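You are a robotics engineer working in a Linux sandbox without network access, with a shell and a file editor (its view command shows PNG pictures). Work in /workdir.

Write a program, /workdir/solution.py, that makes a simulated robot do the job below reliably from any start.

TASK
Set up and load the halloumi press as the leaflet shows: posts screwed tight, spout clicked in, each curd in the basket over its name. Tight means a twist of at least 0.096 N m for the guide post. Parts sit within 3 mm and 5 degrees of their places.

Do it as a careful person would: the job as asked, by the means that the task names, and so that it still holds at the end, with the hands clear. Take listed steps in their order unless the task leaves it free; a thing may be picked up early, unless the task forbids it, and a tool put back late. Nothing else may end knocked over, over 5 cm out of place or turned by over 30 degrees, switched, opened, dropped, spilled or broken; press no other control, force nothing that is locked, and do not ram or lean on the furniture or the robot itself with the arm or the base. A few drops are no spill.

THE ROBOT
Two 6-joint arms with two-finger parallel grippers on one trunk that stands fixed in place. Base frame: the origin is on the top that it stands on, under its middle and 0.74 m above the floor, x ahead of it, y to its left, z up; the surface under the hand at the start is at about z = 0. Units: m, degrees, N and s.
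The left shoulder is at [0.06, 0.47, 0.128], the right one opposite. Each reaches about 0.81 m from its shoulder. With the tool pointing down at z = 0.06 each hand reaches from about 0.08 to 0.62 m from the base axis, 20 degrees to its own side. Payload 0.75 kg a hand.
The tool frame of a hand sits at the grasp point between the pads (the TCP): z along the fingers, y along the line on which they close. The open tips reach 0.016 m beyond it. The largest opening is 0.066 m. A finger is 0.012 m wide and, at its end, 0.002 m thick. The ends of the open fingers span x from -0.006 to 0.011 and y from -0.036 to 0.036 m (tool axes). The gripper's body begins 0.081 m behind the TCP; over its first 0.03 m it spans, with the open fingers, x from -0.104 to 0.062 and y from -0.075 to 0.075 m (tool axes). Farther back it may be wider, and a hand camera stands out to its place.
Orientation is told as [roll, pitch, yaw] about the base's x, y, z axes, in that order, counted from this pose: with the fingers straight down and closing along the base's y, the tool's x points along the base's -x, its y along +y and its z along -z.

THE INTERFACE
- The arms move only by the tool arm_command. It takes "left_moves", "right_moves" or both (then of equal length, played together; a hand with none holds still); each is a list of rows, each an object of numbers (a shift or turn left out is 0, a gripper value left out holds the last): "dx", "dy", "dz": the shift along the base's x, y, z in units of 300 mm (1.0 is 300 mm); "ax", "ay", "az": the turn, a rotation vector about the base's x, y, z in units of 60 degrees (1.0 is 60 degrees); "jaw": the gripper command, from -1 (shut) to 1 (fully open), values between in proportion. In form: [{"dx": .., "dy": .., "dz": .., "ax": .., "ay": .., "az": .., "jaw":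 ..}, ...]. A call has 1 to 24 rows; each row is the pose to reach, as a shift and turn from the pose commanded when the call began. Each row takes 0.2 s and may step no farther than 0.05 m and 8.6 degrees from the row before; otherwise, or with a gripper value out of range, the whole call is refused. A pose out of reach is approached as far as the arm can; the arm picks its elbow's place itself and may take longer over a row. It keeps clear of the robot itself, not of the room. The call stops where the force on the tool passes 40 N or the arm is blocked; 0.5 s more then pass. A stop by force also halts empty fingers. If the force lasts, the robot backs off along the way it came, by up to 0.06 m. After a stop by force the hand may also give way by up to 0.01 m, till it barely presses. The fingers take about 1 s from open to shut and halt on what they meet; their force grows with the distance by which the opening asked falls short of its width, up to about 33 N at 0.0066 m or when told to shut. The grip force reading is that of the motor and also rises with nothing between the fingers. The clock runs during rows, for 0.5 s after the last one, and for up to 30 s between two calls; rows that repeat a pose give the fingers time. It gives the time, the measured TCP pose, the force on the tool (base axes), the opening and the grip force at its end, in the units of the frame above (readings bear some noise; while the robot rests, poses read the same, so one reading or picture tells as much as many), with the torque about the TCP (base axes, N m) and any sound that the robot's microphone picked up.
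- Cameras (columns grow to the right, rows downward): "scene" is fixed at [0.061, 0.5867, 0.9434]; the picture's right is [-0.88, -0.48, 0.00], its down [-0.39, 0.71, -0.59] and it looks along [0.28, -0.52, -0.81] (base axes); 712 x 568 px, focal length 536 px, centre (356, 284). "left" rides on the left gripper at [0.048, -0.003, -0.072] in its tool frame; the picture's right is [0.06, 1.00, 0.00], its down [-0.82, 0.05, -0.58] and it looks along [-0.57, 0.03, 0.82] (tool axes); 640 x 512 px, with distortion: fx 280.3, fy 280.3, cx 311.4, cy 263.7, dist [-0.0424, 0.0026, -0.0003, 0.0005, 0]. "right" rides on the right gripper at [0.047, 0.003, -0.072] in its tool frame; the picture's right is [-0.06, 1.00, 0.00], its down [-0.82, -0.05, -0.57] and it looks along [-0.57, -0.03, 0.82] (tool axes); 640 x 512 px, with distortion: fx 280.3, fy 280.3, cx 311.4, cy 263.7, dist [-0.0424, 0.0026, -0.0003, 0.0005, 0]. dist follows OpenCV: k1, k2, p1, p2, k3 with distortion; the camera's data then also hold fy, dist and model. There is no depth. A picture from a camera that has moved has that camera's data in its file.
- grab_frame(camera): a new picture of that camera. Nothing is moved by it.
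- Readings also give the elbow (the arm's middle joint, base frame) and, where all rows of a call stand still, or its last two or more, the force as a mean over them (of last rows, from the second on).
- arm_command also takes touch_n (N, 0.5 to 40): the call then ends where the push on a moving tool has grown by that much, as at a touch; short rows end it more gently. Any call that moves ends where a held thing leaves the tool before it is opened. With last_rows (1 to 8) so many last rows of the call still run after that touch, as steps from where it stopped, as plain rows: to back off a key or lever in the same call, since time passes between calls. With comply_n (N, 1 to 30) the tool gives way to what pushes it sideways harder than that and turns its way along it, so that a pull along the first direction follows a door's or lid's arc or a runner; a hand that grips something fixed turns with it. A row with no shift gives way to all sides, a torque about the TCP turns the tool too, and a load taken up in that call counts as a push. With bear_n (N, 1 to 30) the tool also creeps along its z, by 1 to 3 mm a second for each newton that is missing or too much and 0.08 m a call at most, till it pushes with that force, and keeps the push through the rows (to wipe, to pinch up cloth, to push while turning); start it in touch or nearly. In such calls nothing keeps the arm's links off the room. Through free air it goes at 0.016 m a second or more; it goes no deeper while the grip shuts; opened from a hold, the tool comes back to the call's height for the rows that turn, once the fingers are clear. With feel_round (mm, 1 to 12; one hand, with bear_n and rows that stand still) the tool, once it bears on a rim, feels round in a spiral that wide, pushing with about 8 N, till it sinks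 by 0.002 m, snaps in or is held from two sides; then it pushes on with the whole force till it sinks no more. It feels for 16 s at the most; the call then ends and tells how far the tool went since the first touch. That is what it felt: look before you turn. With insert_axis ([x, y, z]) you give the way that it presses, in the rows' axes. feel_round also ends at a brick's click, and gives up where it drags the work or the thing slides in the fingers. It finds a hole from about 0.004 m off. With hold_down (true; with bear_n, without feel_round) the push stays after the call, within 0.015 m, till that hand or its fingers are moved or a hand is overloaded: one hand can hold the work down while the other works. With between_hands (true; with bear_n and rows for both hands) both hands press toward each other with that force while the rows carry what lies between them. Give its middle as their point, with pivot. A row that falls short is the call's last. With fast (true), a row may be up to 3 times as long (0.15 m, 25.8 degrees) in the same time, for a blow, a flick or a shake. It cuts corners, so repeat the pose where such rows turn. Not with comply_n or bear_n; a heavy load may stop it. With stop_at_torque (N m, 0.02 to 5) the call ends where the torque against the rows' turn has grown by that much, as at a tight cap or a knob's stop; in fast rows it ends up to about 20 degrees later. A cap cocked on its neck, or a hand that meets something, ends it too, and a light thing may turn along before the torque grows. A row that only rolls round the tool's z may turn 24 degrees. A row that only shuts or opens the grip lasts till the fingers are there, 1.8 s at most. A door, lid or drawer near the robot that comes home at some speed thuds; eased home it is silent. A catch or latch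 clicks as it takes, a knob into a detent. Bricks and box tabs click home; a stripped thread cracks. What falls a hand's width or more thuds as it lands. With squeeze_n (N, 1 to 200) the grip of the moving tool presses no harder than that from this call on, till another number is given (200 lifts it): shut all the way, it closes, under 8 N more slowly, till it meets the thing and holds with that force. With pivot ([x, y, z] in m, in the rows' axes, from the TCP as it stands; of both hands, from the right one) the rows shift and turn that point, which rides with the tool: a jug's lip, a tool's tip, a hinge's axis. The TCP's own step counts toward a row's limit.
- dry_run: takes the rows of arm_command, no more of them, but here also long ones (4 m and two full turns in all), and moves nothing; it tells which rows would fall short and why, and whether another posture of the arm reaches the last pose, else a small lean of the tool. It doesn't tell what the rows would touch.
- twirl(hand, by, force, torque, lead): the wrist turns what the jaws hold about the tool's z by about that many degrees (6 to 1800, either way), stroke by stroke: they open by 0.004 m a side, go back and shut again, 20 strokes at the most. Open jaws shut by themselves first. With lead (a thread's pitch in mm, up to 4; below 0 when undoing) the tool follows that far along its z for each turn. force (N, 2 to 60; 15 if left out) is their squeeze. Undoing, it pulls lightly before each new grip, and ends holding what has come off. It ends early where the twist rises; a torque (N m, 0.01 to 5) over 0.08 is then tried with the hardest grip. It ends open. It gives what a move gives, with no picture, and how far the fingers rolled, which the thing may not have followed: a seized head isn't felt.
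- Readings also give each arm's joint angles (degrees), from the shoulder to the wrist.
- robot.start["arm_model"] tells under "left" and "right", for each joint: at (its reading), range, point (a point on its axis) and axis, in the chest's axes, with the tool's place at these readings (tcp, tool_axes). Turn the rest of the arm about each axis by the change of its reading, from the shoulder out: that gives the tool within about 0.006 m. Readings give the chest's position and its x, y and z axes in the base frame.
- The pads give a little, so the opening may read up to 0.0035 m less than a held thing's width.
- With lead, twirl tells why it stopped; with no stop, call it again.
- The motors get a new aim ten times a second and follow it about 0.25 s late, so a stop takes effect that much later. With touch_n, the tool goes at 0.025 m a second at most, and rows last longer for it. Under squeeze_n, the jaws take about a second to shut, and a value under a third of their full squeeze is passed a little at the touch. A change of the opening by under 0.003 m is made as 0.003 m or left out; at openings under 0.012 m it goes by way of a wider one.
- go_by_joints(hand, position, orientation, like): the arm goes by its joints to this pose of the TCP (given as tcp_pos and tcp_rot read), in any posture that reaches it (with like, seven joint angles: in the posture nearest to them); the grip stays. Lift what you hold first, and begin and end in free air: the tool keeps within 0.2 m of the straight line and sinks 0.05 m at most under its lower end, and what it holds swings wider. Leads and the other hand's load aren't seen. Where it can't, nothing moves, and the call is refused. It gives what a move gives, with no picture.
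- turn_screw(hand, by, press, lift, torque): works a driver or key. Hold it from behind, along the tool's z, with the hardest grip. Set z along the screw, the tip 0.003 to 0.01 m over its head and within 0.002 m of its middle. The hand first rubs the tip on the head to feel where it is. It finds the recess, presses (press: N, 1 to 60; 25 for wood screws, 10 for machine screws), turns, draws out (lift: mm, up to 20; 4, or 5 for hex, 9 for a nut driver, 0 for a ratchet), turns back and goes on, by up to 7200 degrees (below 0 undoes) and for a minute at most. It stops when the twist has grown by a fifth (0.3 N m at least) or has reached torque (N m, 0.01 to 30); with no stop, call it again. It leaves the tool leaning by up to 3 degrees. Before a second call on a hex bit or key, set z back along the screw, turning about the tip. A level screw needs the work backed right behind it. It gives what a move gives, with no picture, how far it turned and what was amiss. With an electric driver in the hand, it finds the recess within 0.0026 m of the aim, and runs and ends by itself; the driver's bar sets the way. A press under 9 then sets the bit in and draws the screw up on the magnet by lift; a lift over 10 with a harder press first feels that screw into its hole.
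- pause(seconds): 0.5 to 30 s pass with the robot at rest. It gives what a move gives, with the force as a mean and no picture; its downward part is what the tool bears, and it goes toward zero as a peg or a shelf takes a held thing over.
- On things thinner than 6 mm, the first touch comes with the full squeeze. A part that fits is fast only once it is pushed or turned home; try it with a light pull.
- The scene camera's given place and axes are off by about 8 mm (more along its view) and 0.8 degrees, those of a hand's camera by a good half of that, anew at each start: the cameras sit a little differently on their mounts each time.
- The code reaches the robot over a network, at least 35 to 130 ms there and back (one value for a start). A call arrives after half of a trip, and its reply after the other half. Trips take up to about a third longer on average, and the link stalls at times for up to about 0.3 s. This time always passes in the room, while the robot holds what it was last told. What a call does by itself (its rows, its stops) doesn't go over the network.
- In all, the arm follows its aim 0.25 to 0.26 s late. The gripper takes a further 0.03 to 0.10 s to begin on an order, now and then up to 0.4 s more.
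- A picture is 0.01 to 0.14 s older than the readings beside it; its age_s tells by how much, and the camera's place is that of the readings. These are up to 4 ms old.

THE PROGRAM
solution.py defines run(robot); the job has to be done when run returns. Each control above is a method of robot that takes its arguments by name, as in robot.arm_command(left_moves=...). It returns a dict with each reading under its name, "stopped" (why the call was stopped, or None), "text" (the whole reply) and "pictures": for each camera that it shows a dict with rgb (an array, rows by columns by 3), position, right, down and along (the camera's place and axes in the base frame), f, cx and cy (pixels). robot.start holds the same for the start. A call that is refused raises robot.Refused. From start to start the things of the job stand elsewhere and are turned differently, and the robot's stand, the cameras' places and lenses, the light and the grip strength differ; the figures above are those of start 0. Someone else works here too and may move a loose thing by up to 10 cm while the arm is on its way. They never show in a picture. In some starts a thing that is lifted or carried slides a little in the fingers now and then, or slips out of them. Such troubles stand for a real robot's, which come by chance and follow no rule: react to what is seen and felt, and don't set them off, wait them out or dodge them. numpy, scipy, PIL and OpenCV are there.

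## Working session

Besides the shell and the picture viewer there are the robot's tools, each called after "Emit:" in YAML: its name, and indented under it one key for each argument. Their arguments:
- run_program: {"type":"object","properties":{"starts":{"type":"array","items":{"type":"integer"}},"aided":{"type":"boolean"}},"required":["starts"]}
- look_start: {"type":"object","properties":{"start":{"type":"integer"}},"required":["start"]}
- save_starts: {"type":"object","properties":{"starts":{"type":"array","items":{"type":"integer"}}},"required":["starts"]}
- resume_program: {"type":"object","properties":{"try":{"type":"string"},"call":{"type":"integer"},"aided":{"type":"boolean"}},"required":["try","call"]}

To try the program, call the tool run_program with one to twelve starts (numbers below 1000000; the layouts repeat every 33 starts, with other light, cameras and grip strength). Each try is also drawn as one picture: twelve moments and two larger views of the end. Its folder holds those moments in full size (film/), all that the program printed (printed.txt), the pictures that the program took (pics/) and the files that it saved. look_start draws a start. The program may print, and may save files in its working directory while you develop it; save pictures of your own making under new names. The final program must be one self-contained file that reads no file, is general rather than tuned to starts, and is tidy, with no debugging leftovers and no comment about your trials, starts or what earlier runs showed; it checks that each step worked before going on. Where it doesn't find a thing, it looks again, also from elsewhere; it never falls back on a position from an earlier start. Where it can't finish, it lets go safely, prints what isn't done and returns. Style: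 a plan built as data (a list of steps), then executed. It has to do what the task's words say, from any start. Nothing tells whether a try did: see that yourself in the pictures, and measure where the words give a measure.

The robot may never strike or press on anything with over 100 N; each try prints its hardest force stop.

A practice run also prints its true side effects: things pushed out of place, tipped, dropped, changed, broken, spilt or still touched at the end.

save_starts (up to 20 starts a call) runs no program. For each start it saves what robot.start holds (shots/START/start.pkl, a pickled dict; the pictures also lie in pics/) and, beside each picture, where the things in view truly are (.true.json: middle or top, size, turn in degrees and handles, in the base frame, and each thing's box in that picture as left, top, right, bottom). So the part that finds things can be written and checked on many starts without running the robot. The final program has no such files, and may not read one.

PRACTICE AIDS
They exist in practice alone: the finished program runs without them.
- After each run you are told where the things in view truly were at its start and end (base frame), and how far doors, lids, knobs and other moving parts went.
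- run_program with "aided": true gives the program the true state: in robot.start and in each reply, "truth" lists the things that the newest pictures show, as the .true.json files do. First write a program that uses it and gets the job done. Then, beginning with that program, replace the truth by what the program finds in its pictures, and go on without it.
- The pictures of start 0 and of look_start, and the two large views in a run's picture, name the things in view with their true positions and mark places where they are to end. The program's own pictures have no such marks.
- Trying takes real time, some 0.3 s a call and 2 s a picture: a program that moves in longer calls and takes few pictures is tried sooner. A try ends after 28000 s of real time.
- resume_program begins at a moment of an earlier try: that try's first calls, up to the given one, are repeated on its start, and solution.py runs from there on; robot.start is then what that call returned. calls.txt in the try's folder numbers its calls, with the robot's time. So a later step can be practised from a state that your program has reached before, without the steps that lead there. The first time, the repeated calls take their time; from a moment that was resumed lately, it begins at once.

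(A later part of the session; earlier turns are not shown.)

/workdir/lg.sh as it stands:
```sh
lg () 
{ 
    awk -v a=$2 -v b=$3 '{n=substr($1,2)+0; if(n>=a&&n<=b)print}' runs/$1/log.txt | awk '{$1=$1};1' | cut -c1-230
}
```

Emit:
run_program:
  starts: [111,82,83,86,94,107,113,104,87,112,98,91]
  aided: true

```text
start 111: the program ran to its end; ended at 4102 s after 1605 calls; force stops 0; side effects: none; picture: runs/034_start111/film.png
truly, at the start (base frame, m): draining board middle [0.428, -0.004, 0.048], turned -90.0 degrees; whey cup middle [0.221, -0.147, 0.023], turned -37.0 degrees; rush basket middle [0.222, 0.086, 0.018], turned -144.0 degrees; plain curd middle [0.477, -0.301, 0.022], turned 156.0 degrees; curd follower middle [0.447, 0.271, 0.015], turned 88.0 degrees; rush basket middle [0.182, 0.218, 0.018], turned 105.0 degrees; mint curd middle [0.297, -0.39, 0.022], turned -164.0 degrees; curd follower middle [0.311, 0.449, 0.015], turned -30.0 degrees; rush basket middle [0.355, 0.302, 0.018], turned 179.0 degrees; plain curd middle [0.31, -0.518, 0.022], turned -109.0 degrees; curd follower middle [0.266, 0.168, 0.015], turned 95.0 degrees; rush basket middle [0.534, 0.472, 0.018], turned -88.0 degrees; chilli curd middle [0.294, -0.317, 0.022], turned 178.0 degrees; press beam middle [0.098, -0.024, 0.028], turned 96.0 degrees; press weight middle [0.486, -0.55, 0.015], turned 48.0 degrees; press weight middle [0.475, -0.381, 0.015], turned 162.0 degrees
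truly, at the end (base frame, m): draining board middle [0.426, -0.005, 0.048], turned -91.0 degrees; whey cup middle [0.361, -0.003, 0.031], turned 52.0 degrees; rush basket middle [0.464, -0.039, 0.103], turned -115.0 degrees; plain curd middle [0.468, 0.093, 0.111], turned 111.0 degrees; rush basket middle [0.464, -0.105, 0.103], turned 45.0 degrees; mint curd middle [0.466, 0.027, 0.111], turned 150.0 degrees; curd follower middle [0.464, 0.026, 0.148], turned 30.0 degrees; rush basket middle [0.467, 0.092, 0.103], turned 149.0 degrees; rush basket middle [0.466, 0.027, 0.103], turned 167.0 degrees; chilli curd middle [0.463, -0.105, 0.111], turned -33.0 degrees; curd follower middle [0.467, 0.093, 0.148], turned -124.0 degrees; press beam middle [0.466, -0.006, 0.19], turned 89.0 degrees; press weight middle [0.467, 0.06, 0.194], turned 17.0 degrees; press weight middle [0.464, -0.073, 0.194], turned 86.0 degrees; whey spout middle [0.39, -0.004, 0.074], turned -91.0 degrees; guide post middle [0.462, -0.163, 0.148], turned -69.0 degrees
[1499] DONE

start 82: the program ran to its end; ended at 1910 s after 747 calls; force stops 0; side effects: none; picture: runs/034_start82/film.png
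truly, at the start (base frame, m): draining board middle [0.404, -0.056, 0.048], turned -88.0 degrees; whey cup middle [0.119, -0.084, 0.023], turned 157.0 degrees; rush basket middle [0.272, 0.275, 0.018], turned -168.0 degrees; plain curd middle [0.467, -0.378, 0.022], turned 0.0 degrees; curd follower middle [0.266, 0.358, 0.015], turned 55.0 degrees; rush basket middle [0.527, 0.278, 0.018], turned 180.0 degrees; mint curd middle [0.333, -0.559, 0.022], turned 151.0 degrees; curd follower middle [0.092, 0.116, 0.015], turned 37.0 degrees; rush basket middle [0.407, 0.18, 0.018], turned 72.0 degrees; plain curd middle [0.689, -0.317, 0.022], turned 45.0 degrees; curd follower middle [0.436, 0.284, 0.015], turned -131.0 degrees; rush basket middle [0.703, 0.253, 0.018], turned 177.0 degrees; chilli curd middle [0.144, -0.206, 0.022], turned -139.0 degrees; curd follower middle [0.355, 0.304, 0.015], turned -96.0 degrees; press beam middle [0.243, -0.051, 0.028], turned -90.0 degrees; press weight middle [0.223, -0.45, 0.015], turned -10.0 degrees
truly, at the end (base frame, m): draining board middle [0.406, -0.056, 0.048], turned -87.0 degrees; whey cup middle [0.341, -0.06, 0.031], turned -49.0 degrees; rush basket middle [0.445, -0.022, 0.103], turned -120.0 degrees; plain curd middle [0.467, -0.378, 0.022], turned 0.0 degrees; curd follower middle [0.266, 0.358, 0.015], turned 55.0 degrees; rush basket middle [0.447, -0.086, 0.103], turned 79.0 degrees; mint curd middle [0.333, -0.559, 0.022], turned 151.0 degrees; curd follower middle [0.092, 0.116, 0.015], turned 37.0 degrees; rush basket middle [0.441, 0.045, 0.103], turned -179.0 degrees; plain curd middle [0.689, -0.317, 0.022], turned 45.0 degrees; curd follower middle [0.436, 0.284, 0.015], turned -131.0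 degrees; rush basket middle [0.764, 0.207, 0.018], turned 176.0 degrees; chilli curd middle [0.144, -0.206, 0.022], turned -139.0 degrees; curd follower middle [0.355, 0.304, 0.015], turned -96.0 degrees; press beam middle [0.243, -0.051, 0.028], turned -90.0 degrees; press weight middle [0.223, -0.45, 0.015], turned -10.0 degrees
[603] TROUBLE step 7 the basket isn't where it was
[662]   FAILED make_room no hand can bring the basket to its place
[662] TROUBLE step 7 no hand can bring the basket to its place
[675]   FAILED make_room no hand can bring the basket to its place
[675] TROUBLE step 7 no hand can bring the basket to its place
[685]   FAILED make_room no hand can bring the basket to its place
[685] TROUBLE step 7 no hand can bring the basket to its place
[695]   FAILED make_room no hand can bring the basket to its place
[695] TROUBLE step 7 no hand can bring the basket to its place
[705]   FAILED make_room no hand can bring the basket to its place
[705] TROUBLE step 7 no hand can bring the basket to its place
[715]   FAILED make_room no hand can bring the basket to its place
[715] TROUBLE step 7 no hand can bring the basket to its place
[725]   FAILED make_room no hand can bring the basket to its place
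[725] TROUBLE step 7 no hand can bring the basket to its place
[735]   FAILED make_room no hand can bring the basket to its place
[735] TROUBLE step 7 no hand can bring the basket to its place
[745]   FAILED make_room no hand can bring the basket to its place
[745] TROUBLE step 7 no hand can bring the basket to its place
[745] GIVEN UP 7 no hand can bring the basket to its place

start 83: the program ran to its end; ended at 2490 s after 1155 calls; force stops 0; side effects: none; picture: runs/034_start83/film.png
truly, at the start (base frame, m): draining board middle [0.453, 0.047, 0.048], turned -94.0 degrees; whey cup middle [0.292, 0.045, 0.023], turned -103.0 degrees; rush basket middle [0.518, 0.389, 0.018], turned 54.0 degrees; plain curd middle [0.669, -0.328, 0.022], turned -62.0 degrees; curd follower middle [0.365, 0.421, 0.015], turned -113.0 degrees; rush basket middle [0.368, 0.33, 0.018], turned -79.0 degrees; mint curd middle [0.176, -0.124, 0.022], turned -93.0 degrees; curd follower middle [0.224, 0.477, 0.015], turned 69.0 degrees; rush basket middle [0.461, 0.282, 0.018], turned -85.0 degrees; plain curd middle [0.5, -0.316, 0.022], turned -87.0 degrees; curd follower middle [0.437, 0.416, 0.015], turned -6.0 degrees; rush basket middle [0.639, 0.376, 0.018], turned -41.0 degrees; chilli curd middle [0.215, -0.199, 0.028], turned 91.0 degrees; curd follower middle [0.4, 0.499, 0.015], turned -166.0 degrees; press beam middle [0.167, 0.169, 0.028], turned 102.0 degrees; press weight middle [0.3, -0.351, 0.015], turned 40.0 degrees
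truly, at the end (base frame, m): draining board middle [0.452, 0.048, 0.048], turned -93.0 degrees; whey cup middle [0.292, 0.045, 0.023], turned -103.0 degrees; rush basket middle [0.518, 0.389, 0.018], turned 54.0 degrees; plain curd middle [0.669, -0.328, 0.022], turned -62.0 degrees; curd follower middle [0.365, 0.421, 0.015], turned -113.0 degrees; rush basket middle [0.368, 0.33, 0.018], turned -79.0 degrees; mint curd middle [0.176, -0.124, 0.022], turned -93.0 degrees; curd follower middle [0.224, 0.477, 0.015], turned 69.0 degrees; rush basket middle [0.461, 0.282, 0.018], turned -85.0 degrees; plain curd middle [0.5, -0.316, 0.022], turned -87.0 degrees; rush basket middle [0.639, 0.376, 0.018], turned -41.0 degrees; chilli curd middle [0.215, -0.199, 0.028], turned 91.0 degrees; curd follower middle [0.4, 0.499, 0.015], turned -166.0 degrees; press beam middle [0.167, 0.169, 0.028], turned 102.0 degrees; press weight middle [0.3, -0.351, 0.015], turned 40.0 degrees; press weight middle [0.392, -0.35, 0.015], turned 67.0 degrees
[336] TROUBLE step 1 the post doesn't go down into its place
[365] TROUBLE step 1 the post isn't where it was
[485] TROUBLE step 1 the post doesn't go down into its place
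[583] TROUBLE step 1 the post doesn't go down into its place
[670] TROUBLE step 1 the post doesn't go down into its place
[749] TROUBLE step 1 the post doesn't go down into its place
[843] TROUBLE step 1 the post doesn't go down into its place
[945] TROUBLE step 1 the post doesn't go down into its place
[1035] TROUBLE step 1 the post doesn't go down into its place
[1144] TROUBLE step 1 the post doesn't go down into its place
[1144] GIVEN UP 1 the post doesn't go down into its place

start 86: the program ran to its end; ended at 4156 s after 1652 calls; force stops 0; side effects: none; picture: runs/034_start86/film.png
truly, at the start (base frame, m): draining board middle [0.42, -0.05, 0.048], turned -90.0 degrees; whey cup middle [0.627, -0.287, 0.023], turned -98.0 degrees; rush basket middle [0.067, 0.099, 0.018], turned 175.0 degrees; plain curd middle [0.721, -0.293, 0.022], turned -27.0 degrees; curd follower middle [0.171, 0.198, 0.015], turned 44.0 degrees; rush basket middle [0.211, 0.376, 0.018], turned 70.0 degrees; mint curd middle [0.491, -0.464, 0.022], turned -51.0 degrees; curd follower middle [0.407, 0.198, 0.015], turned 94.0 degrees; plain curd middle [0.429, -0.274, 0.028], turned -76.0 degrees; curd follower middle [0.298, 0.182, 0.015], turned -74.0 degrees; rush basket middle [0.497, 0.234, 0.018], turned -30.0 degrees; chilli curd middle [0.267, -0.357, 0.022], turned -64.0 degrees; curd follower middle [0.618, 0.29, 0.015], turned -170.0 degrees; press beam middle [0.25, -0.053, 0.028], turned -96.0 degrees; press weight middle [0.216, -0.458, 0.015], turned 23.0 degrees; press weight middle [0.39, -0.561, 0.015], turned -143.0 degrees
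truly, at the end (base frame, m): draining board middle [0.421, -0.05, 0.048], turned -90.0 degrees; whey cup middle [0.357, -0.05, 0.031], turned -159.0 degrees; rush basket middle [0.461, 0.048, 0.103], turned 70.0 degrees; plain curd middle [0.461, -0.083, 0.111], turned -42.0 degrees; curd follower middle [0.46, 0.048, 0.148], turned 29.0 degrees; rush basket middle [0.461, -0.149, 0.103], turned 145.0 degrees; mint curd middle [0.46, -0.017, 0.111], turned 144.0 degrees; curd follower middle [0.46, -0.151, 0.148], turned -70.0 degrees; rush basket middle [0.46, -0.017, 0.103], turned 105.0 degrees; plain curd middle [0.462, 0.049, 0.111], turned -136.0 degrees; curd follower middle [0.46, -0.084, 0.148], turned -134.0 degrees; rush basket middle [0.461, -0.083, 0.103], turned -28.0 degrees; chilli curd middle [0.46, -0.15, 0.111], turned 130.0 degrees; curd follower middle [0.459, -0.017, 0.148], turned -169.0 degrees; press beam middle [0.461, -0.051, 0.19], turned -90.0 degrees; press weight middle [0.461, -0.117, 0.194], turned -52.0 degrees
[1001] TROUBLE step 10 the curd doesn't sit in its place
[1543] DONE

start 94: the program ran to its end; ended at 5290 s after 2092 calls; force stops 0; side effects: none; picture: runs/034_start94/film.png
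truly, at the start (base frame, m): draining board middle [0.444, 0.067, 0.048], turned -91.0 degrees; whey cup middle [0.32, -0.307, 0.023], turned -145.0 degrees; rush basket middle [0.419, 0.423, 0.018], turned 154.0 degrees; plain curd middle [0.365, -0.206, 0.028], turned -88.0 degrees; curd follower middle [0.18, 0.373, 0.015], turned -5.0 degrees; rush basket middle [0.32, 0.466, 0.018], turned 115.0 degrees; mint curd middle [0.089, -0.021, 0.022], turned 168.0 degrees; curd follower middle [0.431, 0.316, 0.015], turned 91.0 degrees; rush basket middle [0.526, 0.417, 0.018], turned -96.0 degrees; plain curd middle [0.552, -0.391, 0.022], turned 63.0 degrees; curd follower middle [0.149, 0.232, 0.015], turned 162.0 degrees; rush basket middle [0.566, 0.319, 0.018], turned 115.0 degrees; chilli curd middle [0.194, -0.272, 0.022], turned -175.0 degrees; curd follower middle [0.674, 0.384, 0.015], turned -19.0 degrees; press beam middle [0.261, 0.086, 0.028], turned -104.0 degrees; press weight middle [0.469, -0.414, 0.015], turned 27.0 degrees
truly, at the end (base frame, m): draining board middle [0.448, 0.066, 0.048], turned -90.0 degrees; whey cup middle [0.383, 0.066, 0.031], turned -83.0 degrees; rush basket middle [0.488, 0.034, 0.103], turned 19.0 degrees; plain curd middle [0.487, 0.166, 0.111], turned 81.0 degrees; curd follower middle [0.489, -0.033, 0.148], turned -154.0 degrees; rush basket middle [0.488, 0.165, 0.103], turned 97.0 degrees; mint curd middle [0.487, 0.099, 0.111], turned -103.0 degrees; curd follower middle [0.486, 0.099, 0.148], turned 122.0 degrees; rush basket middle [0.487, 0.099, 0.103], turned -154.0 degrees; plain curd middle [0.487, 0.033, 0.111], turned 48.0 degrees; curd follower middle [0.487, 0.166, 0.148], turned -136.0 degrees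; rush basket middle [0.488, -0.034, 0.103], turned 116.0 degrees; chilli curd middle [0.488, -0.033, 0.111], turned -125.0 degrees; curd follower middle [0.487, 0.033, 0.148], turned -108.0 degrees; press beam middle [0.489, 0.065, 0.19], turned -90.0 degrees; press weight middle [0.489, -0.001, 0.194], turned -31.0 degrees
[85] TROUBLE step 0 the post isn't where it was
[176] TROUBLE step 0 the left arm was stopped: stopped in row 6 (left hand): the held thing left the tool; the commanded pose is now the measured one
[444] TROUBLE step 1 the post doesn't go down into its place
[954] TROUBLE step 8 the left arm was stopped: stopped in row 6 (left hand): the held thing left the tool; the commanded pose is now the measured one
[1407] TROUBLE step 11 the curd doesn't sit in its place
[1670] TROUBLE step 15 the left arm was stopped: out of reach
[1975] DONE

start 107: the program ran to its end; ended at 4721 s after 1852 calls; force stops 0; side effects: none; picture: runs/034_start107/film.png
truly, at the start (base frame, m): draining board middle [0.441, 0.004, 0.048], turned -85.0 degrees; whey cup middle [0.285, -0.077, 0.023], turned -97.0 degrees; rush basket middle [0.338, 0.445, 0.018], turned 140.0 degrees; plain curd middle [0.491, -0.234, 0.028], turned -114.0 degrees; curd follower middle [0.493, 0.444, 0.015], turned -15.0 degrees; rush basket middle [0.078, 0.143, 0.018], turned 138.0 degrees; mint curd middle [0.323, -0.46, 0.022], turned 76.0 degrees; curd follower middle [0.307, 0.337, 0.015], turned 132.0 degrees; rush basket middle [0.688, 0.358, 0.018], turned -86.0 degrees; plain curd middle [0.369, -0.367, 0.022], turned 102.0 degrees; curd follower middle [0.252, 0.19, 0.015], turned 114.0 degrees; rush basket middle [0.544, 0.279, 0.018], turned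 -159.0 degrees; chilli curd middle [0.466, -0.495, 0.022], turned 5.0 degrees; curd follower middle [0.42, 0.28, 0.015], turned -34.0 degrees; press beam middle [0.174, -0.039, 0.028], turned -95.0 degrees; press weight middle [0.586, -0.388, 0.015], turned 5.0 degrees
truly, at the end (base frame, m): draining board middle [0.444, 0.006, 0.048], turned -86.0 degrees; whey cup middle [0.379, 0.002, 0.031], turned -94.0 degrees; rush basket middle [0.478, 0.106, 0.103], turned 129.0 degrees; plain curd middle [0.477, 0.106, 0.111], turned 175.0 degrees; curd follower middle [0.483, 0.042, 0.148], turned -146.0 degrees; rush basket middle [0.486, -0.025, 0.103], turned 93.0 degrees; mint curd middle [0.482, 0.042, 0.111], turned 49.0 degrees; curd follower middle [0.489, -0.09, 0.148], turned 45.0 degrees; rush basket middle [0.488, -0.09, 0.103], turned 169.0 degrees; plain curd middle [0.487, -0.024, 0.111], turned 30.0 degrees; curd follower middle [0.487, -0.023, 0.148], turned 72.0 degrees; rush basket middle [0.482, 0.041, 0.103], turned -156.0 degrees; chilli curd middle [0.489, -0.09, 0.111], turned 112.0 degrees; curd follower middle [0.478, 0.108, 0.148], turned -16.0 degrees; press beam middle [0.483, 0.009, 0.19], turned -87.0 degrees; press weight middle [0.48, 0.074, 0.194], turned -21.0 degrees
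[948] TROUBLE step 9 the curd doesn't sit in its place
[1438] TROUBLE step 16 the left arm was stopped: stopped in row 7 (left hand): the held thing left the tool; the commanded pose is now the measured one
[1744] DONE

start 113: the program ran to its end; ended at 4227 s after 1698 calls; force stops 1, the hardest at 40 N; side effects: none; picture: runs/034_start113/film.png
truly, at the start (base frame, m): draining board middle [0.427, -0.045, 0.048], turned -86.0 degrees; whey cup middle [0.229, 0.031, 0.023], turned -156.0 degrees; rush basket middle [0.324, 0.346, 0.018], turned 23.0 degrees; plain curd middle [0.715, -0.453, 0.022], turned -32.0 degrees; curd follower middle [0.146, 0.199, 0.015], turned 178.0 degrees; rush basket middle [0.269, 0.122, 0.018], turned 86.0 degrees; mint curd middle [0.318, -0.39, 0.022], turned 132.0 degrees; curd follower middle [0.36, 0.245, 0.015], turned 19.0 degrees; rush basket middle [0.487, 0.212, 0.018], turned -113.0 degrees; plain curd middle [0.642, -0.373, 0.022], turned 11.0 degrees; curd follower middle [0.62, 0.305, 0.015], turned 124.0 degrees; rush basket middle [0.639, 0.188, 0.018], turned 66.0 degrees; chilli curd middle [0.579, -0.451, 0.022], turned -52.0 degrees; curd follower middle [0.572, 0.416, 0.015], turned -90.0 degrees; press beam middle [0.118, -0.042, 0.028], turned -81.0 degrees; press weight middle [0.573, -0.575, 0.015], turned 172.0 degrees
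truly, at the end (base frame, m): draining board middle [0.43, -0.045, 0.048], turned -86.0 degrees; whey cup middle [0.365, -0.05, 0.031], turned -167.0 degrees; rush basket middle [0.466, -0.008, 0.103], turned 86.0 degrees; curd follower middle [0.461, 0.056, 0.148], turned 167.0 degrees; rush basket middle [0.461, 0.056, 0.103], turned 106.0 degrees; rush basket middle [0.472, -0.075, 0.103], turned -109.0 degrees; plain curd middle [0.461, 0.056, 0.111], turned 15.0 degrees; curd follower middle [0.466, -0.009, 0.148], turned 54.0 degrees; rush basket middle [0.477, -0.14, 0.103], turned -94.0 degrees; chilli curd middle [0.477, -0.14, 0.111], turned -17.0 degrees; curd follower middle [0.477, -0.141, 0.148], turned -131.0 degrees; press beam middle [0.468, -0.041, 0.19], turned -85.0 degrees; press weight middle [0.474, -0.107, 0.194], turned 116.0 degrees; press weight middle [0.463, 0.025, 0.194], turned 1.0 degrees; whey spout middle [0.394, -0.048, 0.074], turned -85.0 degrees; guide post middle [0.482, -0.198, 0.148], turned -60.0 degrees
[538] TROUBLE step 3 the left arm was stopped: stopped in row 4 (left hand): the force on the tool passed its limit at 40 N (the readings are from after the stop); the commanded pose is now the measured one
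[1584] DONE

start 104: the program ran to its end; ended at 4726 s after 1841 calls; force stops 0; side effects: none; picture: runs/034_start104/film.png
truly, at the start (base frame, m): draining board middle [0.402, 0.007, 0.048], turned -94.0 degrees; whey cup middle [0.248, -0.1, 0.023], turned -86.0 degrees; rush basket middle [0.244, 0.339, 0.018], turned 30.0 degrees; plain curd middle [0.251, -0.311, 0.022], turned -151.0 degrees; curd follower middle [0.237, 0.236, 0.015], turned 161.0 degrees; rush basket middle [0.347, 0.252, 0.018], turned -163.0 degrees; mint curd middle [0.083, -0.139, 0.022], turned -101.0 degrees; curd follower middle [0.079, 0.103, 0.015], turned -148.0 degrees; rush basket middle [0.323, 0.451, 0.018], turned 163.0 degrees; plain curd middle [0.586, -0.39, 0.022], turned 21.0 degrees; curd follower middle [0.248, 0.075, 0.015], turned -94.0 degrees; rush basket middle [0.438, 0.332, 0.018], turned 33.0 degrees; chilli curd middle [0.345, -0.353, 0.022], turned 47.0 degrees; curd follower middle [0.631, 0.31, 0.015], turned 70.0 degrees; press beam middle [0.17, 0.0, 0.028], turned -90.0 degrees; press weight middle [0.253, -0.404, 0.015], turned -173.0 degrees
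truly, at the end (base frame, m): draining board middle [0.405, 0.007, 0.048], turned -95.0 degrees; whey cup middle [0.34, 0.013, 0.032], turned 43.0 degrees; rush basket middle [0.435, -0.094, 0.103], turned -95.0 degrees; plain curd middle [0.441, -0.03, 0.111], turned -36.0 degrees; curd follower middle [0.436, -0.095, 0.148], turned -144.0 degrees; rush basket middle [0.453, 0.102, 0.103], turned 148.0 degrees; mint curd middle [0.448, 0.037, 0.111], turned -60.0 degrees; curd follower middle [0.454, 0.102, 0.148], turned -33.0 degrees; rush basket middle [0.447, 0.036, 0.103], turned 39.0 degrees; plain curd middle [0.453, 0.102, 0.111], turned -13.0 degrees; curd follower middle [0.448, 0.036, 0.148], turned -8.0 degrees; rush basket middle [0.442, -0.029, 0.103], turned -92.0 degrees; chilli curd middle [0.436, -0.094, 0.111], turned -47.0 degrees; curd follower middle [0.442, -0.03, 0.148], turned -24.0 degrees; press beam middle [0.445, 0.003, 0.19], turned -95.0 degrees; press weight middle [0.439, -0.063, 0.194], turned 122.0 degrees
[517] TROUBLE step 3 the spout doesn't sit in its place
[569] TROUBLE step 3 the spout doesn't sit in its place
[620] TROUBLE step 3 the spout doesn't sit in its place
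[934] TROUBLE step 8 the curd doesn't sit in its place
[1363] TROUBLE step 13 the follower doesn't sit in its place
[1734] DONE

start 87: the program ran to its end; ended at 5398 s after 2101 calls; force stops 0; side effects: none; picture: runs/034_start87/film.png
truly, at the start (base frame, m): draining board middle [0.459, -0.028, 0.048], turned -93.0 degrees; whey cup middle [0.233, -0.38, 0.023], turned 66.0 degrees; rush basket middle [0.321, 0.243, 0.018], turned -167.0 degrees; plain curd middle [0.693, -0.316, 0.022], turned -111.0 degrees; curd follower middle [0.2, 0.257, 0.015], turned 65.0 degrees; rush basket middle [0.457, 0.271, 0.018], turned 173.0 degrees; mint curd middle [0.298, -0.511, 0.022], turned 57.0 degrees; curd follower middle [0.41, 0.396, 0.015], turned 177.0 degrees; rush basket middle [0.716, 0.305, 0.018], turned -175.0 degrees; plain curd middle [0.479, -0.402, 0.022], turned 36.0 degrees; curd follower middle [0.314, 0.338, 0.015], turned 28.0 degrees; rush basket middle [0.602, 0.281, 0.018], turned 114.0 degrees; chilli curd middle [0.109, -0.028, 0.022], turned 8.0 degrees; press beam middle [0.22, -0.05, 0.028], turned -90.0 degrees; press weight middle [0.388, -0.41, 0.015], turned 86.0 degrees; press weight middle [0.597, -0.404, 0.015], turned -147.0 degrees
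truly, at the end (base frame, m): draining board middle [0.461, -0.033, 0.048], turned -92.0 degrees; whey cup middle [0.395, -0.03, 0.031], turned -102.0 degrees; rush basket middle [0.503, 0.064, 0.103], turned 175.0 degrees; plain curd middle [0.499, -0.068, 0.111], turned -129.0 degrees; curd follower middle [0.497, -0.136, 0.148], turned -25.0 degrees; rush basket middle [0.499, -0.066, 0.103], turned -170.0 degrees; mint curd middle [0.502, -0.002, 0.111], turned 39.0 degrees; curd follower middle [0.504, 0.0, 0.148], turned 54.0 degrees; rush basket middle [0.496, -0.134, 0.103], turned -85.0 degrees; plain curd middle [0.504, 0.065, 0.111], turned -12.0 degrees; curd follower middle [0.5, -0.068, 0.148], turned 40.0 degrees; rush basket middle [0.502, -0.001, 0.103], turned 21.0 degrees; chilli curd middle [0.496, -0.135, 0.111], turned 98.0 degrees; curd follower middle [0.505, 0.066, 0.148], turned -71.0 degrees; press beam middle [0.5, -0.035, 0.19], turned -92.0 degrees; press weight middle [0.499, -0.101, 0.194], turned 24.0 degrees
[616] TROUBLE step 5 the basket isn't where it was
[1120] TROUBLE step 11 the curd doesn't sit in its place
[1137] TROUBLE step 11 the right arm was stopped: stopped in row 10 (right hand): the held thing left the tool; the commanded pose is now the measured one
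[1216] TROUBLE step 11 the right arm was stopped: stopped in row 12 (right hand): the held thing left the tool; the commanded pose is now the measured one
[1418] TROUBLE step 11 the curd doesn't sit in its place
[1650] TROUBLE step 14 the follower doesn't sit in its place
[2011] DONE

start 112: the program ran to its end; ended at 4326 s after 1700 calls; force stops 0; side effects: none; picture: runs/034_start112/film.png
truly, at the start (base frame, m): draining board middle [0.457, 0.063, 0.048], turned -91.0 degrees; whey cup middle [0.267, -0.01, 0.023], turned -92.0 degrees; rush basket middle [0.621, 0.496, 0.018], turned 74.0 degrees; plain curd middle [0.38, -0.175, 0.028], turned -94.0 degrees; curd follower middle [0.279, 0.144, 0.015], turned -119.0 degrees; rush basket middle [0.345, 0.293, 0.018], turned -99.0 degrees; mint curd middle [0.458, -0.409, 0.022], turned 46.0 degrees; curd follower middle [0.256, 0.37, 0.015], turned 7.0 degrees; rush basket middle [0.507, 0.392, 0.018], turned -23.0 degrees; plain curd middle [0.566, -0.234, 0.026], turned 149.0 degrees; curd follower middle [0.342, 0.423, 0.015], turned 156.0 degrees; rush basket middle [0.463, 0.293, 0.018], turned -93.0 degrees; chilli curd middle [0.4, -0.265, 0.022], turned -63.0 degrees; curd follower middle [0.664, 0.337, 0.015], turned 91.0 degrees; press beam middle [0.142, -0.014, 0.028], turned 110.0 degrees; press weight middle [0.181, -0.342, 0.015], turned -53.0 degrees
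truly, at the end (base frame, m): draining board middle [0.461, 0.067, 0.048], turned -93.0 degrees; whey cup middle [0.394, 0.071, 0.031], turned -95.0 degrees; rush basket middle [0.507, 0.164, 0.103], turned 71.0 degrees; plain curd middle [0.506, 0.164, 0.111], turned -22.0 degrees; curd follower middle [0.502, 0.097, 0.148], turned -2.0 degrees; rush basket middle [0.494, -0.035, 0.103], turned 124.0 degrees; mint curd middle [0.502, 0.097, 0.111], turned 177.0 degrees; curd follower middle [0.494, -0.035, 0.148], turned 49.0 degrees; rush basket middle [0.502, 0.097, 0.103], turned 34.0 degrees; plain curd middle [0.497, 0.032, 0.111], turned -140.0 degrees; curd follower middle [0.506, 0.163, 0.148], turned -27.0 degrees; rush basket middle [0.498, 0.032, 0.103], turned -50.0 degrees; chilli curd middle [0.495, -0.035, 0.111], turned -65.0 degrees; curd follower middle [0.498, 0.032, 0.148], turned 72.0 degrees; press beam middle [0.501, 0.065, 0.19], turned -93.0 degrees; press weight middle [0.498, -0.001, 0.194], turned -145.0 degrees
[572] TROUBLE step 5 the basket isn't where it was
[857] TROUBLE step 9 the right arm was stopped: it is held up
[1591] DONE

start 98: the program ran to its end; ended at 4638 s after 1796 calls; force stops 0; side effects: none; picture: runs/034_start98/film.png
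truly, at the start (base frame, m): draining board middle [0.38, -0.039, 0.048], turned 94.0 degrees; whey cup middle [0.146, -0.103, 0.023], turned 84.0 degrees; rush basket middle [0.123, 0.16, 0.018], turned -122.0 degrees; plain curd middle [0.609, -0.327, 0.022], turned 81.0 degrees; curd follower middle [0.483, 0.414, 0.015], turned -61.0 degrees; rush basket middle [0.316, 0.254, 0.018], turned 179.0 degrees; mint curd middle [0.36, -0.317, 0.028], turned 127.0 degrees; curd follower middle [0.35, 0.394, 0.015], turned 132.0 degrees; rush basket middle [0.408, 0.214, 0.018], turned -92.0 degrees; plain curd middle [0.603, -0.469, 0.022], turned -83.0 degrees; curd follower middle [0.51, 0.235, 0.015], turned 36.0 degrees; rush basket middle [0.656, 0.24, 0.018], turned 42.0 degrees; chilli curd middle [0.444, -0.361, 0.022], turned -10.0 degrees; curd follower middle [0.544, 0.11, 0.015], turned 90.0 degrees; press beam middle [0.22, -0.05, 0.028], turned -90.0 degrees; press weight middle [0.426, -0.539, 0.015], turned 132.0 degrees
truly, at the end (base frame, m): draining board middle [0.379, -0.036, 0.048], turned 94.0 degrees; whey cup middle [0.444, -0.032, 0.031], turned 117.0 degrees; rush basket middle [0.347, -0.138, 0.103], turned 77.0 degrees; plain curd middle [0.338, -0.008, 0.111], turned 103.0 degrees; curd follower middle [0.333, 0.06, 0.148], turned -12.0 degrees; rush basket middle [0.339, -0.006, 0.103], turned 92.0 degrees; mint curd middle [0.342, -0.07, 0.111], turned 40.0 degrees; curd follower middle [0.338, -0.008, 0.148], turned -169.0 degrees; rush basket middle [0.341, -0.07, 0.103], turned -1.0 degrees; plain curd middle [0.347, -0.138, 0.111], turned -89.0 degrees; curd follower middle [0.347, -0.137, 0.148], turned 84.0 degrees;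 rush basket middle [0.334, 0.059, 0.103], turned 120.0 degrees; chilli curd middle [0.333, 0.059, 0.111], turned 118.0 degrees; curd follower middle [0.342, -0.07, 0.148], turned 109.0 degrees; press beam middle [0.34, -0.038, 0.19], turned -86.0 degrees; press weight middle [0.336, 0.028, 0.194], turned 106.0 degrees
[752] TROUBLE step 8 the right arm was stopped: stopped in row 7 (right hand): the held thing left the tool; the commanded pose is now the measured one
[823] TROUBLE step 8 the right arm was stopped: stopped in row 8 (right hand): the held thing left the tool; the commanded pose is now the measured one
[1027] TROUBLE step 10 the right arm was stopped: stopped in row 6 (right hand): the held thing left the tool; the commanded pose is now the measured one
[1154] TROUBLE step 11 the right arm was stopped: stopped in row 5 (right hand): the held thing left the tool; the commanded pose is now the measured one
[1695] DONE

start 91: the program ran to its end; ended at 3940 s after 1559 calls; force stops 0; side effects: none; picture: runs/034_start91/film.png
truly, at the start (base frame, m): draining board middle [0.461, 0.053, 0.048], turned -87.0 degrees; whey cup middle [0.288, -0.054, 0.023], turned -71.0 degrees; rush basket middle [0.128, 0.163, 0.018], turned -18.0 degrees; plain curd middle [0.424, -0.388, 0.022], turned -121.0 degrees; curd follower middle [0.302, 0.32, 0.015], turned -134.0 degrees; rush basket middle [0.426, 0.466, 0.018], turned 98.0 degrees; mint curd middle [0.512, -0.408, 0.022], turned 176.0 degrees; curd follower middle [0.307, 0.422, 0.015], turned -161.0 degrees; rush basket middle [0.482, 0.311, 0.018], turned -170.0 degrees; plain curd middle [0.329, -0.3, 0.022], turned -68.0 degrees; curd follower middle [0.623, 0.474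, 0.015], turned -101.0 degrees; rush basket middle [0.599, 0.309, 0.018], turned 1.0 degrees; chilli curd middle [0.647, -0.294, 0.022], turned -164.0 degrees; curd follower middle [0.624, 0.394, 0.015], turned -174.0 degrees; press beam middle [0.21, 0.087, 0.028], turned -91.0 degrees; press weight middle [0.464, -0.28, 0.015], turned -17.0 degrees
truly, at the end (base frame, m): draining board middle [0.462, 0.054, 0.048], turned -88.0 degrees; whey cup middle [0.396, 0.052, 0.031], turned -40.0 degrees; rush basket middle [0.499, 0.088, 0.103], turned -60.0 degrees; plain curd middle [0.501, 0.023, 0.111], turned -45.0 degrees; curd follower middle [0.504, -0.042, 0.148], turned 152.0 degrees; rush basket middle [0.502, 0.022, 0.103], turned -21.0 degrees; mint curd middle [0.5, 0.089, 0.111], turned 117.0 degrees; rush basket middle [0.504, -0.043, 0.103], turned -154.0 degrees; curd follower middle [0.5, 0.088, 0.148], turned -130.0 degrees; rush basket middle [0.498, 0.154, 0.103], turned 107.0 degrees; chilli curd middle [0.504, -0.043, 0.111], turned 152.0 degrees; curd follower middle [0.501, 0.023, 0.148], turned 171.0 degrees; press beam middle [0.501, 0.057, 0.19], turned -89.0 degrees; press weight middle [0.5, 0.123, 0.194], turned 61.0 degrees; press weight middle [0.503, -0.009, 0.194], turned 54.0 degrees; whey spout middle [0.426, 0.053, 0.074], turned -88.0 degrees
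[1458] DONE
```

```bash
cd /workdir; . ./lg.sh; lg 034_start83 255 490 | grep -v "  merit\|^.[0-9]*. merit\|locate_board" | cut -c1-215 | head -90
```

```text
[271] measure board found 0.79 moved [ 1.1 0.9 0.7 -0.1 0. -0.1]
[271] measure board found 0.81 moved [-0.4 -0.2 -0.8 -0.1 0.1 0.1]
[271] measure board found 0.85 moved [ 0.3 0.2 -0.1 -0. 0. -0.1]
[271] measure post found 0.93 moved [ 0.2 0.2 -0. -0.1 -0. -0. ]
[271] PLACE post [ 0.1 0.2 -0. -0.1 -0. -0. ] misfit 0.07 board [500.2 44.1] -4.11
[271] === STEP 1 post
[271] SAVED
[271] post [ 605.3 -424.6 12.8] right tilt 28/66 pinch [ 0. 0. 45.] cost 7.6 -> [ 488.9 -112.5 88.2] final
[277] sight post found 0.96 moved [-0.7 0.3 2.1 0. 0. 0.1]
[278] settle [ 0.2 -0.4 -0.4] -> [ 0.2 -0.4 -0.4 0. 0.1 -0.3] in 0
[279] sight post found 0.98 moved [-0.4 -0.3 -0.2 0. 0. -0. ]
[280] settle [-0.1 0.3 -1.4] -> [-0.1 0.3 -1.4 0. 0.1 -0. ] in 0
[281] grip w 16.8 f 33.1 F [-3.8 -0.1 -0.6] M [0.06, -0.07, 0.03]
[283] fit_in_hand post found 0.96 moved [ 0.2 0.2 0.1 0.1 -0.1 0.3]
[288] fit_in_hand post found 0.89 moved [-0.5 0.4 0. -0. -0.1 -0. ]
[288] aim board found 0.86 moved [-0.4 -0.2 -0.1 -0. 0. 0. ]
[290] settle [ -0.1 -0.2 -11.7] -> [ 0. -0.5 0.7 -0.2 -0.3 0. ] in 2
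[292] lower to 0: 10.5 lateral [-0.5 -0.4 -0.4 -0.4] z [-1.1 -5.1] rot [-0. -0. 0.2] w 16.8 f 32.8 F [-1.5 -0.2 1.4] M [-0.01, 0.09, -0.07]
[294] fit_in_hand post found 0.88 moved [-0.2 -0.3 0.2 -0. -0.1 -0. ]
[294] aim board found 0.82 moved [-0.4 -0.1 -0.1 -0. 0. 0. ]
[298] settle [-0.4 -0.7 -9. ] -> [ 0.1 -0.3 1. -0.1 -0.2 -0.2] in 4
[300] lower to 0: 10.4 lateral [-0.4 -0.3 -0.6 -0.5] z [-1.5 -5.3] rot [-0.1 0.6 0.3] w 16.8 f 33.0 F [-0.9 -3.6 -0.9] M [0.02, -0.06, -0.03]
[302] fit_in_hand post found 0.86 moved [-0.3 0.1 0.1 -0. -0.1 -0. ]
[302] aim board found 0.83 moved [-0.4 0.4 -0.1 0. 0. 0. ]
[303] settle [ 0.5 1.5 -9.5] -> [-0. 0.3 0.3 0.1 0.1 -0. ] in 1
[306] lower to 0: 10.0 lateral [ 0.5 -0. -0.3 0. -0.4 -0. ] z [-0.3 -4.3 -8.3] rot [0.1 0.8 0.4] w 16.8 f 32.9 F [-0.9 -2.7 1.5] M [0.06, 0.08, 0.07]
[308] fit_in_hand post found 0.88 moved [ 0.1 -0.1 0.3 -0. -0.1 -0.1]
[308] aim board found 0.85 moved [-0.4 -0.1 -0.1 -0. 0. 0. ]
[312] settle [-0.8 -1.8 -9.6] -> [-0.6 -0. -0.9 -0. 0.2 0. ] in 4
[318] lower to 0: 9.8 lateral [ 0.4 0.3 -0.6 -0.7 -0.4 -0.5 -0.7 -0.6 -0.7 -0.7 -0.8 -0.6] z [ 1.1 -2.9 -2.9 -6.9 -6.9 -6.9] rot [0.2 0.5 0.5] w 16.8 f 32.8 F [-0.5 -1.5 1.3] M [-0.04, -0.08, -0.1]
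[320] fit_in_hand post found 0.90 moved [-0.1 0.1 0.1 -0. -0.1 -0.1]
[320] aim board found 0.75 moved [-0.5 0.1 -0.1 0. 0. 0. ]
[322] settle [ 1.3 0.1 -9.8] -> [-0. 0.3 0.4 0.3 0.1 -0. ] in 2
[327] lower to 0: 10.0 lateral [ 0.7 0.8 0.2 -0.3 -0.7 -0.2 -0.8 -0.4 -0.9 -0.1] z [-0.8 -0.4 -4.5 -8.5 -8.4] rot [0.4 0.7 0.4] w 16.8 f 33.2 F [1.4 5.3 3. ] M [-0.16, -0.03, -0.1]
[329] fit_in_hand post found 0.89 moved [ 0. -0.3 0.2 -0. -0.1 -0. ]
[329] aim board found 0.77 moved [-0.3 0. -0.1 0. 0. 0. ]
[330] settle [-2. 1.5 -9.7] -> [-0.1 0.3 -0.5 -0. 0.1 -0. ] in 1
[335] lower to 0: 10.1 lateral [ 0.4 0.9 -0.5 -0.8 0.1 0.2 -0.6 -0.7 -0.6 -0.5] z [-0.2 -0.4 -0. -3.7 -7.6] rot [-0.1 0.6 0.2] w 16.8 f 33.2 F [-0.4 -1.8 2.3] M [-0.11, -0.05, -0.07]
[336] TROUBLE step 1 the post doesn't go down into its place
[336] -- free_hands
[336] -- set_down post
[341] fit_in_hand post found 0.95 moved [ 0.7 -0.2 -0.5 -0. 0.2 -0.1]
[342] settle [ 1.5 -0.1 -9.1] -> [ 0.3 1.1 0.8 0. -0.2 -0.1] in 1
[345] lower to 0: -0.1 lateral [-1.6 -0.1 -0.6 0.6 0.2 0.3] z [-0.8 -1.4 0.1] rot [-0.2 -0.7 -0.1] w 16.8 f 33.0 F [-2.6 0. -1.1] M [0.0, -0.09, -0.01]
[362] post [ 604. -424.9 15.4] right tilt 27/66 pinch [ 0. 0. 45.] cost 7.5 -> [ 488.5 -113.3 87.3] final
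[365] sight post found 0.37 moved [-3.4 -4.6 -1.2 -0. -0. -3.1]
[365] TROUBLE step 1 the post isn't where it was
[365] -- free_hands
[379] -- find_again post
[395] stray post reach 0.20 merit 0.95 [ 601.5 -432.6 14.5] lean 94
[411] stray post reach 0.10 merit 0.90 [ 600.2 -433.2 14.4] lean 93
[411] post [ 600.2 -433.2 14.4] right tilt 34/60 pinch [ 0. 0. 45.] cost 7.5 -> [ 488.2 -112.9 87.3] final
[415] sight post found 0.94 moved [ 0.9 0.7 0.9 0. 0. -0. ]
[417] settle [0.9 0.4 0.8] -> [ 0. 0.1 0.3 -0. 0.2 0. ] in 1
[418] sight post found 0.96 moved [-0.2 -0.1 -0.6 -0. -0. 0. ]
[420] settle [ 0.9 0.1 -1.6] -> [-0.5 0. 0.1 0.1 0.4 0.2] in 1
[421] grip w 16.8 f 33.1 F [2.6 1.2 0.7] M [0.02, 0.02, -0.07]
[423] fit_in_hand post found 0.92 moved [-0.2 -0.2 0.1 -0.1 -0.2 -0.2]
[428] fit_in_hand post found 0.92 moved [-0.6 0.3 0.2 -0. -0.3 0. ]
[428] aim board found 0.88 moved [ 0.3 -0.1 -0.1 -0. -0. 0. ]
[434] settle [ 2. -0.2 -8.6] -> [-0.2 -0.7 0. -0.2 -0.3 0.1] in 6 trace [ 0.4 -0.1 1.9 -0.2 0.4 -1. -0.3 -0.8 -0.6 0.6 0.7 -1.1 -0.2 -0.7 0. ]
[439] lower to 0: 10.6 lateral [-0.5 -0.2 -0.8 -0.3 -3.3 -1.6 -2.8 -1.3 -2.7 -1.1] z [-0.9 -4.9 -8.7 -8.6 -8.6] rot [0.1 0.9 0.3] w 16.8 f 33.0 F [0.4 0.3 1.5] M [-0.02, -0.08, 0.15]
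[441] fit_in_hand post found 0.91 moved [-0.1 0.2 0.7 -0.1 -1.7 -0.1]
[441] aim board found 0.85 moved [ 0.2 -0.1 -0.1 -0. -0. -0. ]
[443] settle [ 1. -0.1 -8.1] -> [ 0.3 -0.3 -0.5 -0.1 -0.1 0.3] in 2
[448] lower to 0: 10.2 lateral [-0.2 -0.4 -0.3 -0.3 -2.4 -0.6 -2.4 -0.6 -2.3 -0.4] z [ 0.3 -3.6 -7.6 -7.6 -7.6] rot [0.3 1.2 0.2] w 16.8 f 33.2 F [1.6 3.8 2.6] M [-0.02, -0.02, -0.05]
[450] fit_in_hand post found 0.91 moved [ 0.3 -0.6 0.5 -0. -1.6 -0. ]
[450] aim board found 0.87 moved [ 0.1 -0.1 -0.1 -0. -0. 0. ]
[452] settle [ 2.3 0.2 -8.1] -> [ 0.3 -0.1 0.5 0.1 -0.2 0.1] in 2
[457] lower to 0: 10.1 lateral [-0.3 -0.1 -0.3 -0.1 -2.4 -0.5 -2.3 -0.2 -2.3 -0.2] z [-0.9 -4.8 -8.6 -8.6 -8.6] rot [0.4 1.4 0. ] w 16.8 f 33.4 F [2.2 5. 3. ] M [-0.16, 0.06, -0.06]
[459] fit_in_hand post found 0.89 moved [-0.1 0.4 -0.1 -0. -0. -0. ]
[459] aim board found 0.82 moved [ 0.2 -0.1 -0.1 -0. -0. 0. ]
[461] settle [-1.5 0.7 -9.5] -> [ 0. 0.2 -0.8 0.1 0.4 0.1] in 2
[464] lower to 0: 10.1 lateral [-0.2 -0.2 -0. -0.2 -0.8 -0.2] z [ 0.3 -3.2 -7.3] rot [0.4 0.9 0.6] w 16.8 f 32.7 F [-0.8 0.8 1.9] M [-0.11, 0.02, -0.11]
[466] fit_in_hand post found 0.87 moved [-0. -0.3 0. 0. -0.1 0. ]
[466] aim board found 0.86 moved [ 0.3 -0.2 -0. -0. -0. 0. ]
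[469] settle [ 1.1 0.2 -8.7] -> [ 0.3 -0.3 0.6 -0. -0. 0.2] in 3
[474] lower to 0: 9.8 lateral [-0.5 -0.4 -0.4 -0.3 -1. -0.2 -1.5 -0.3 -2.2 -0.4] z [-0.7 -4.8 -8.7 -8.6 -8.5] rot [ 0.3 1.4 -0.2] w 16.8 f 32.7 F [3. 8.2 5. ] M [-0.16, 0.09, -0.1]
[476] fit_in_hand post found 0.92 moved [ 0.6 0.4 0.9 -0.1 -1.9 -0.1]
[476] aim board found 0.81 moved [ 0.1 0.2 -0.1 0. -0. -0. ]
[478] settle [-0.4 3.4 -8. ] -> [-0.4 0.3 0.3 0.3 0.1 0. ] in 2
[484] lower to 0: 10.0 lateral [-0.4 -1.1 0.2 -0.6 -0.6 -0.3 -1. -0.4 -1.1 -0.5 -3. -0.6] z [-1. -0.6 -4.6 -8.5 -8.5 -8.3] rot [ 0.2 1.4 -0.2] w 16.8 f 32.7 F [1.7 3.4 2.9] M [-0.13, -0.15, -0.05]
[485] TROUBLE step 1 the post doesn't go down into its place
[485] -- free_hands
[485] -- set_down post
[490] fit_in_hand post found 0.94 moved [ 1.1 -0.6 -0.1 -0.1 -1.4 -0.3]
```

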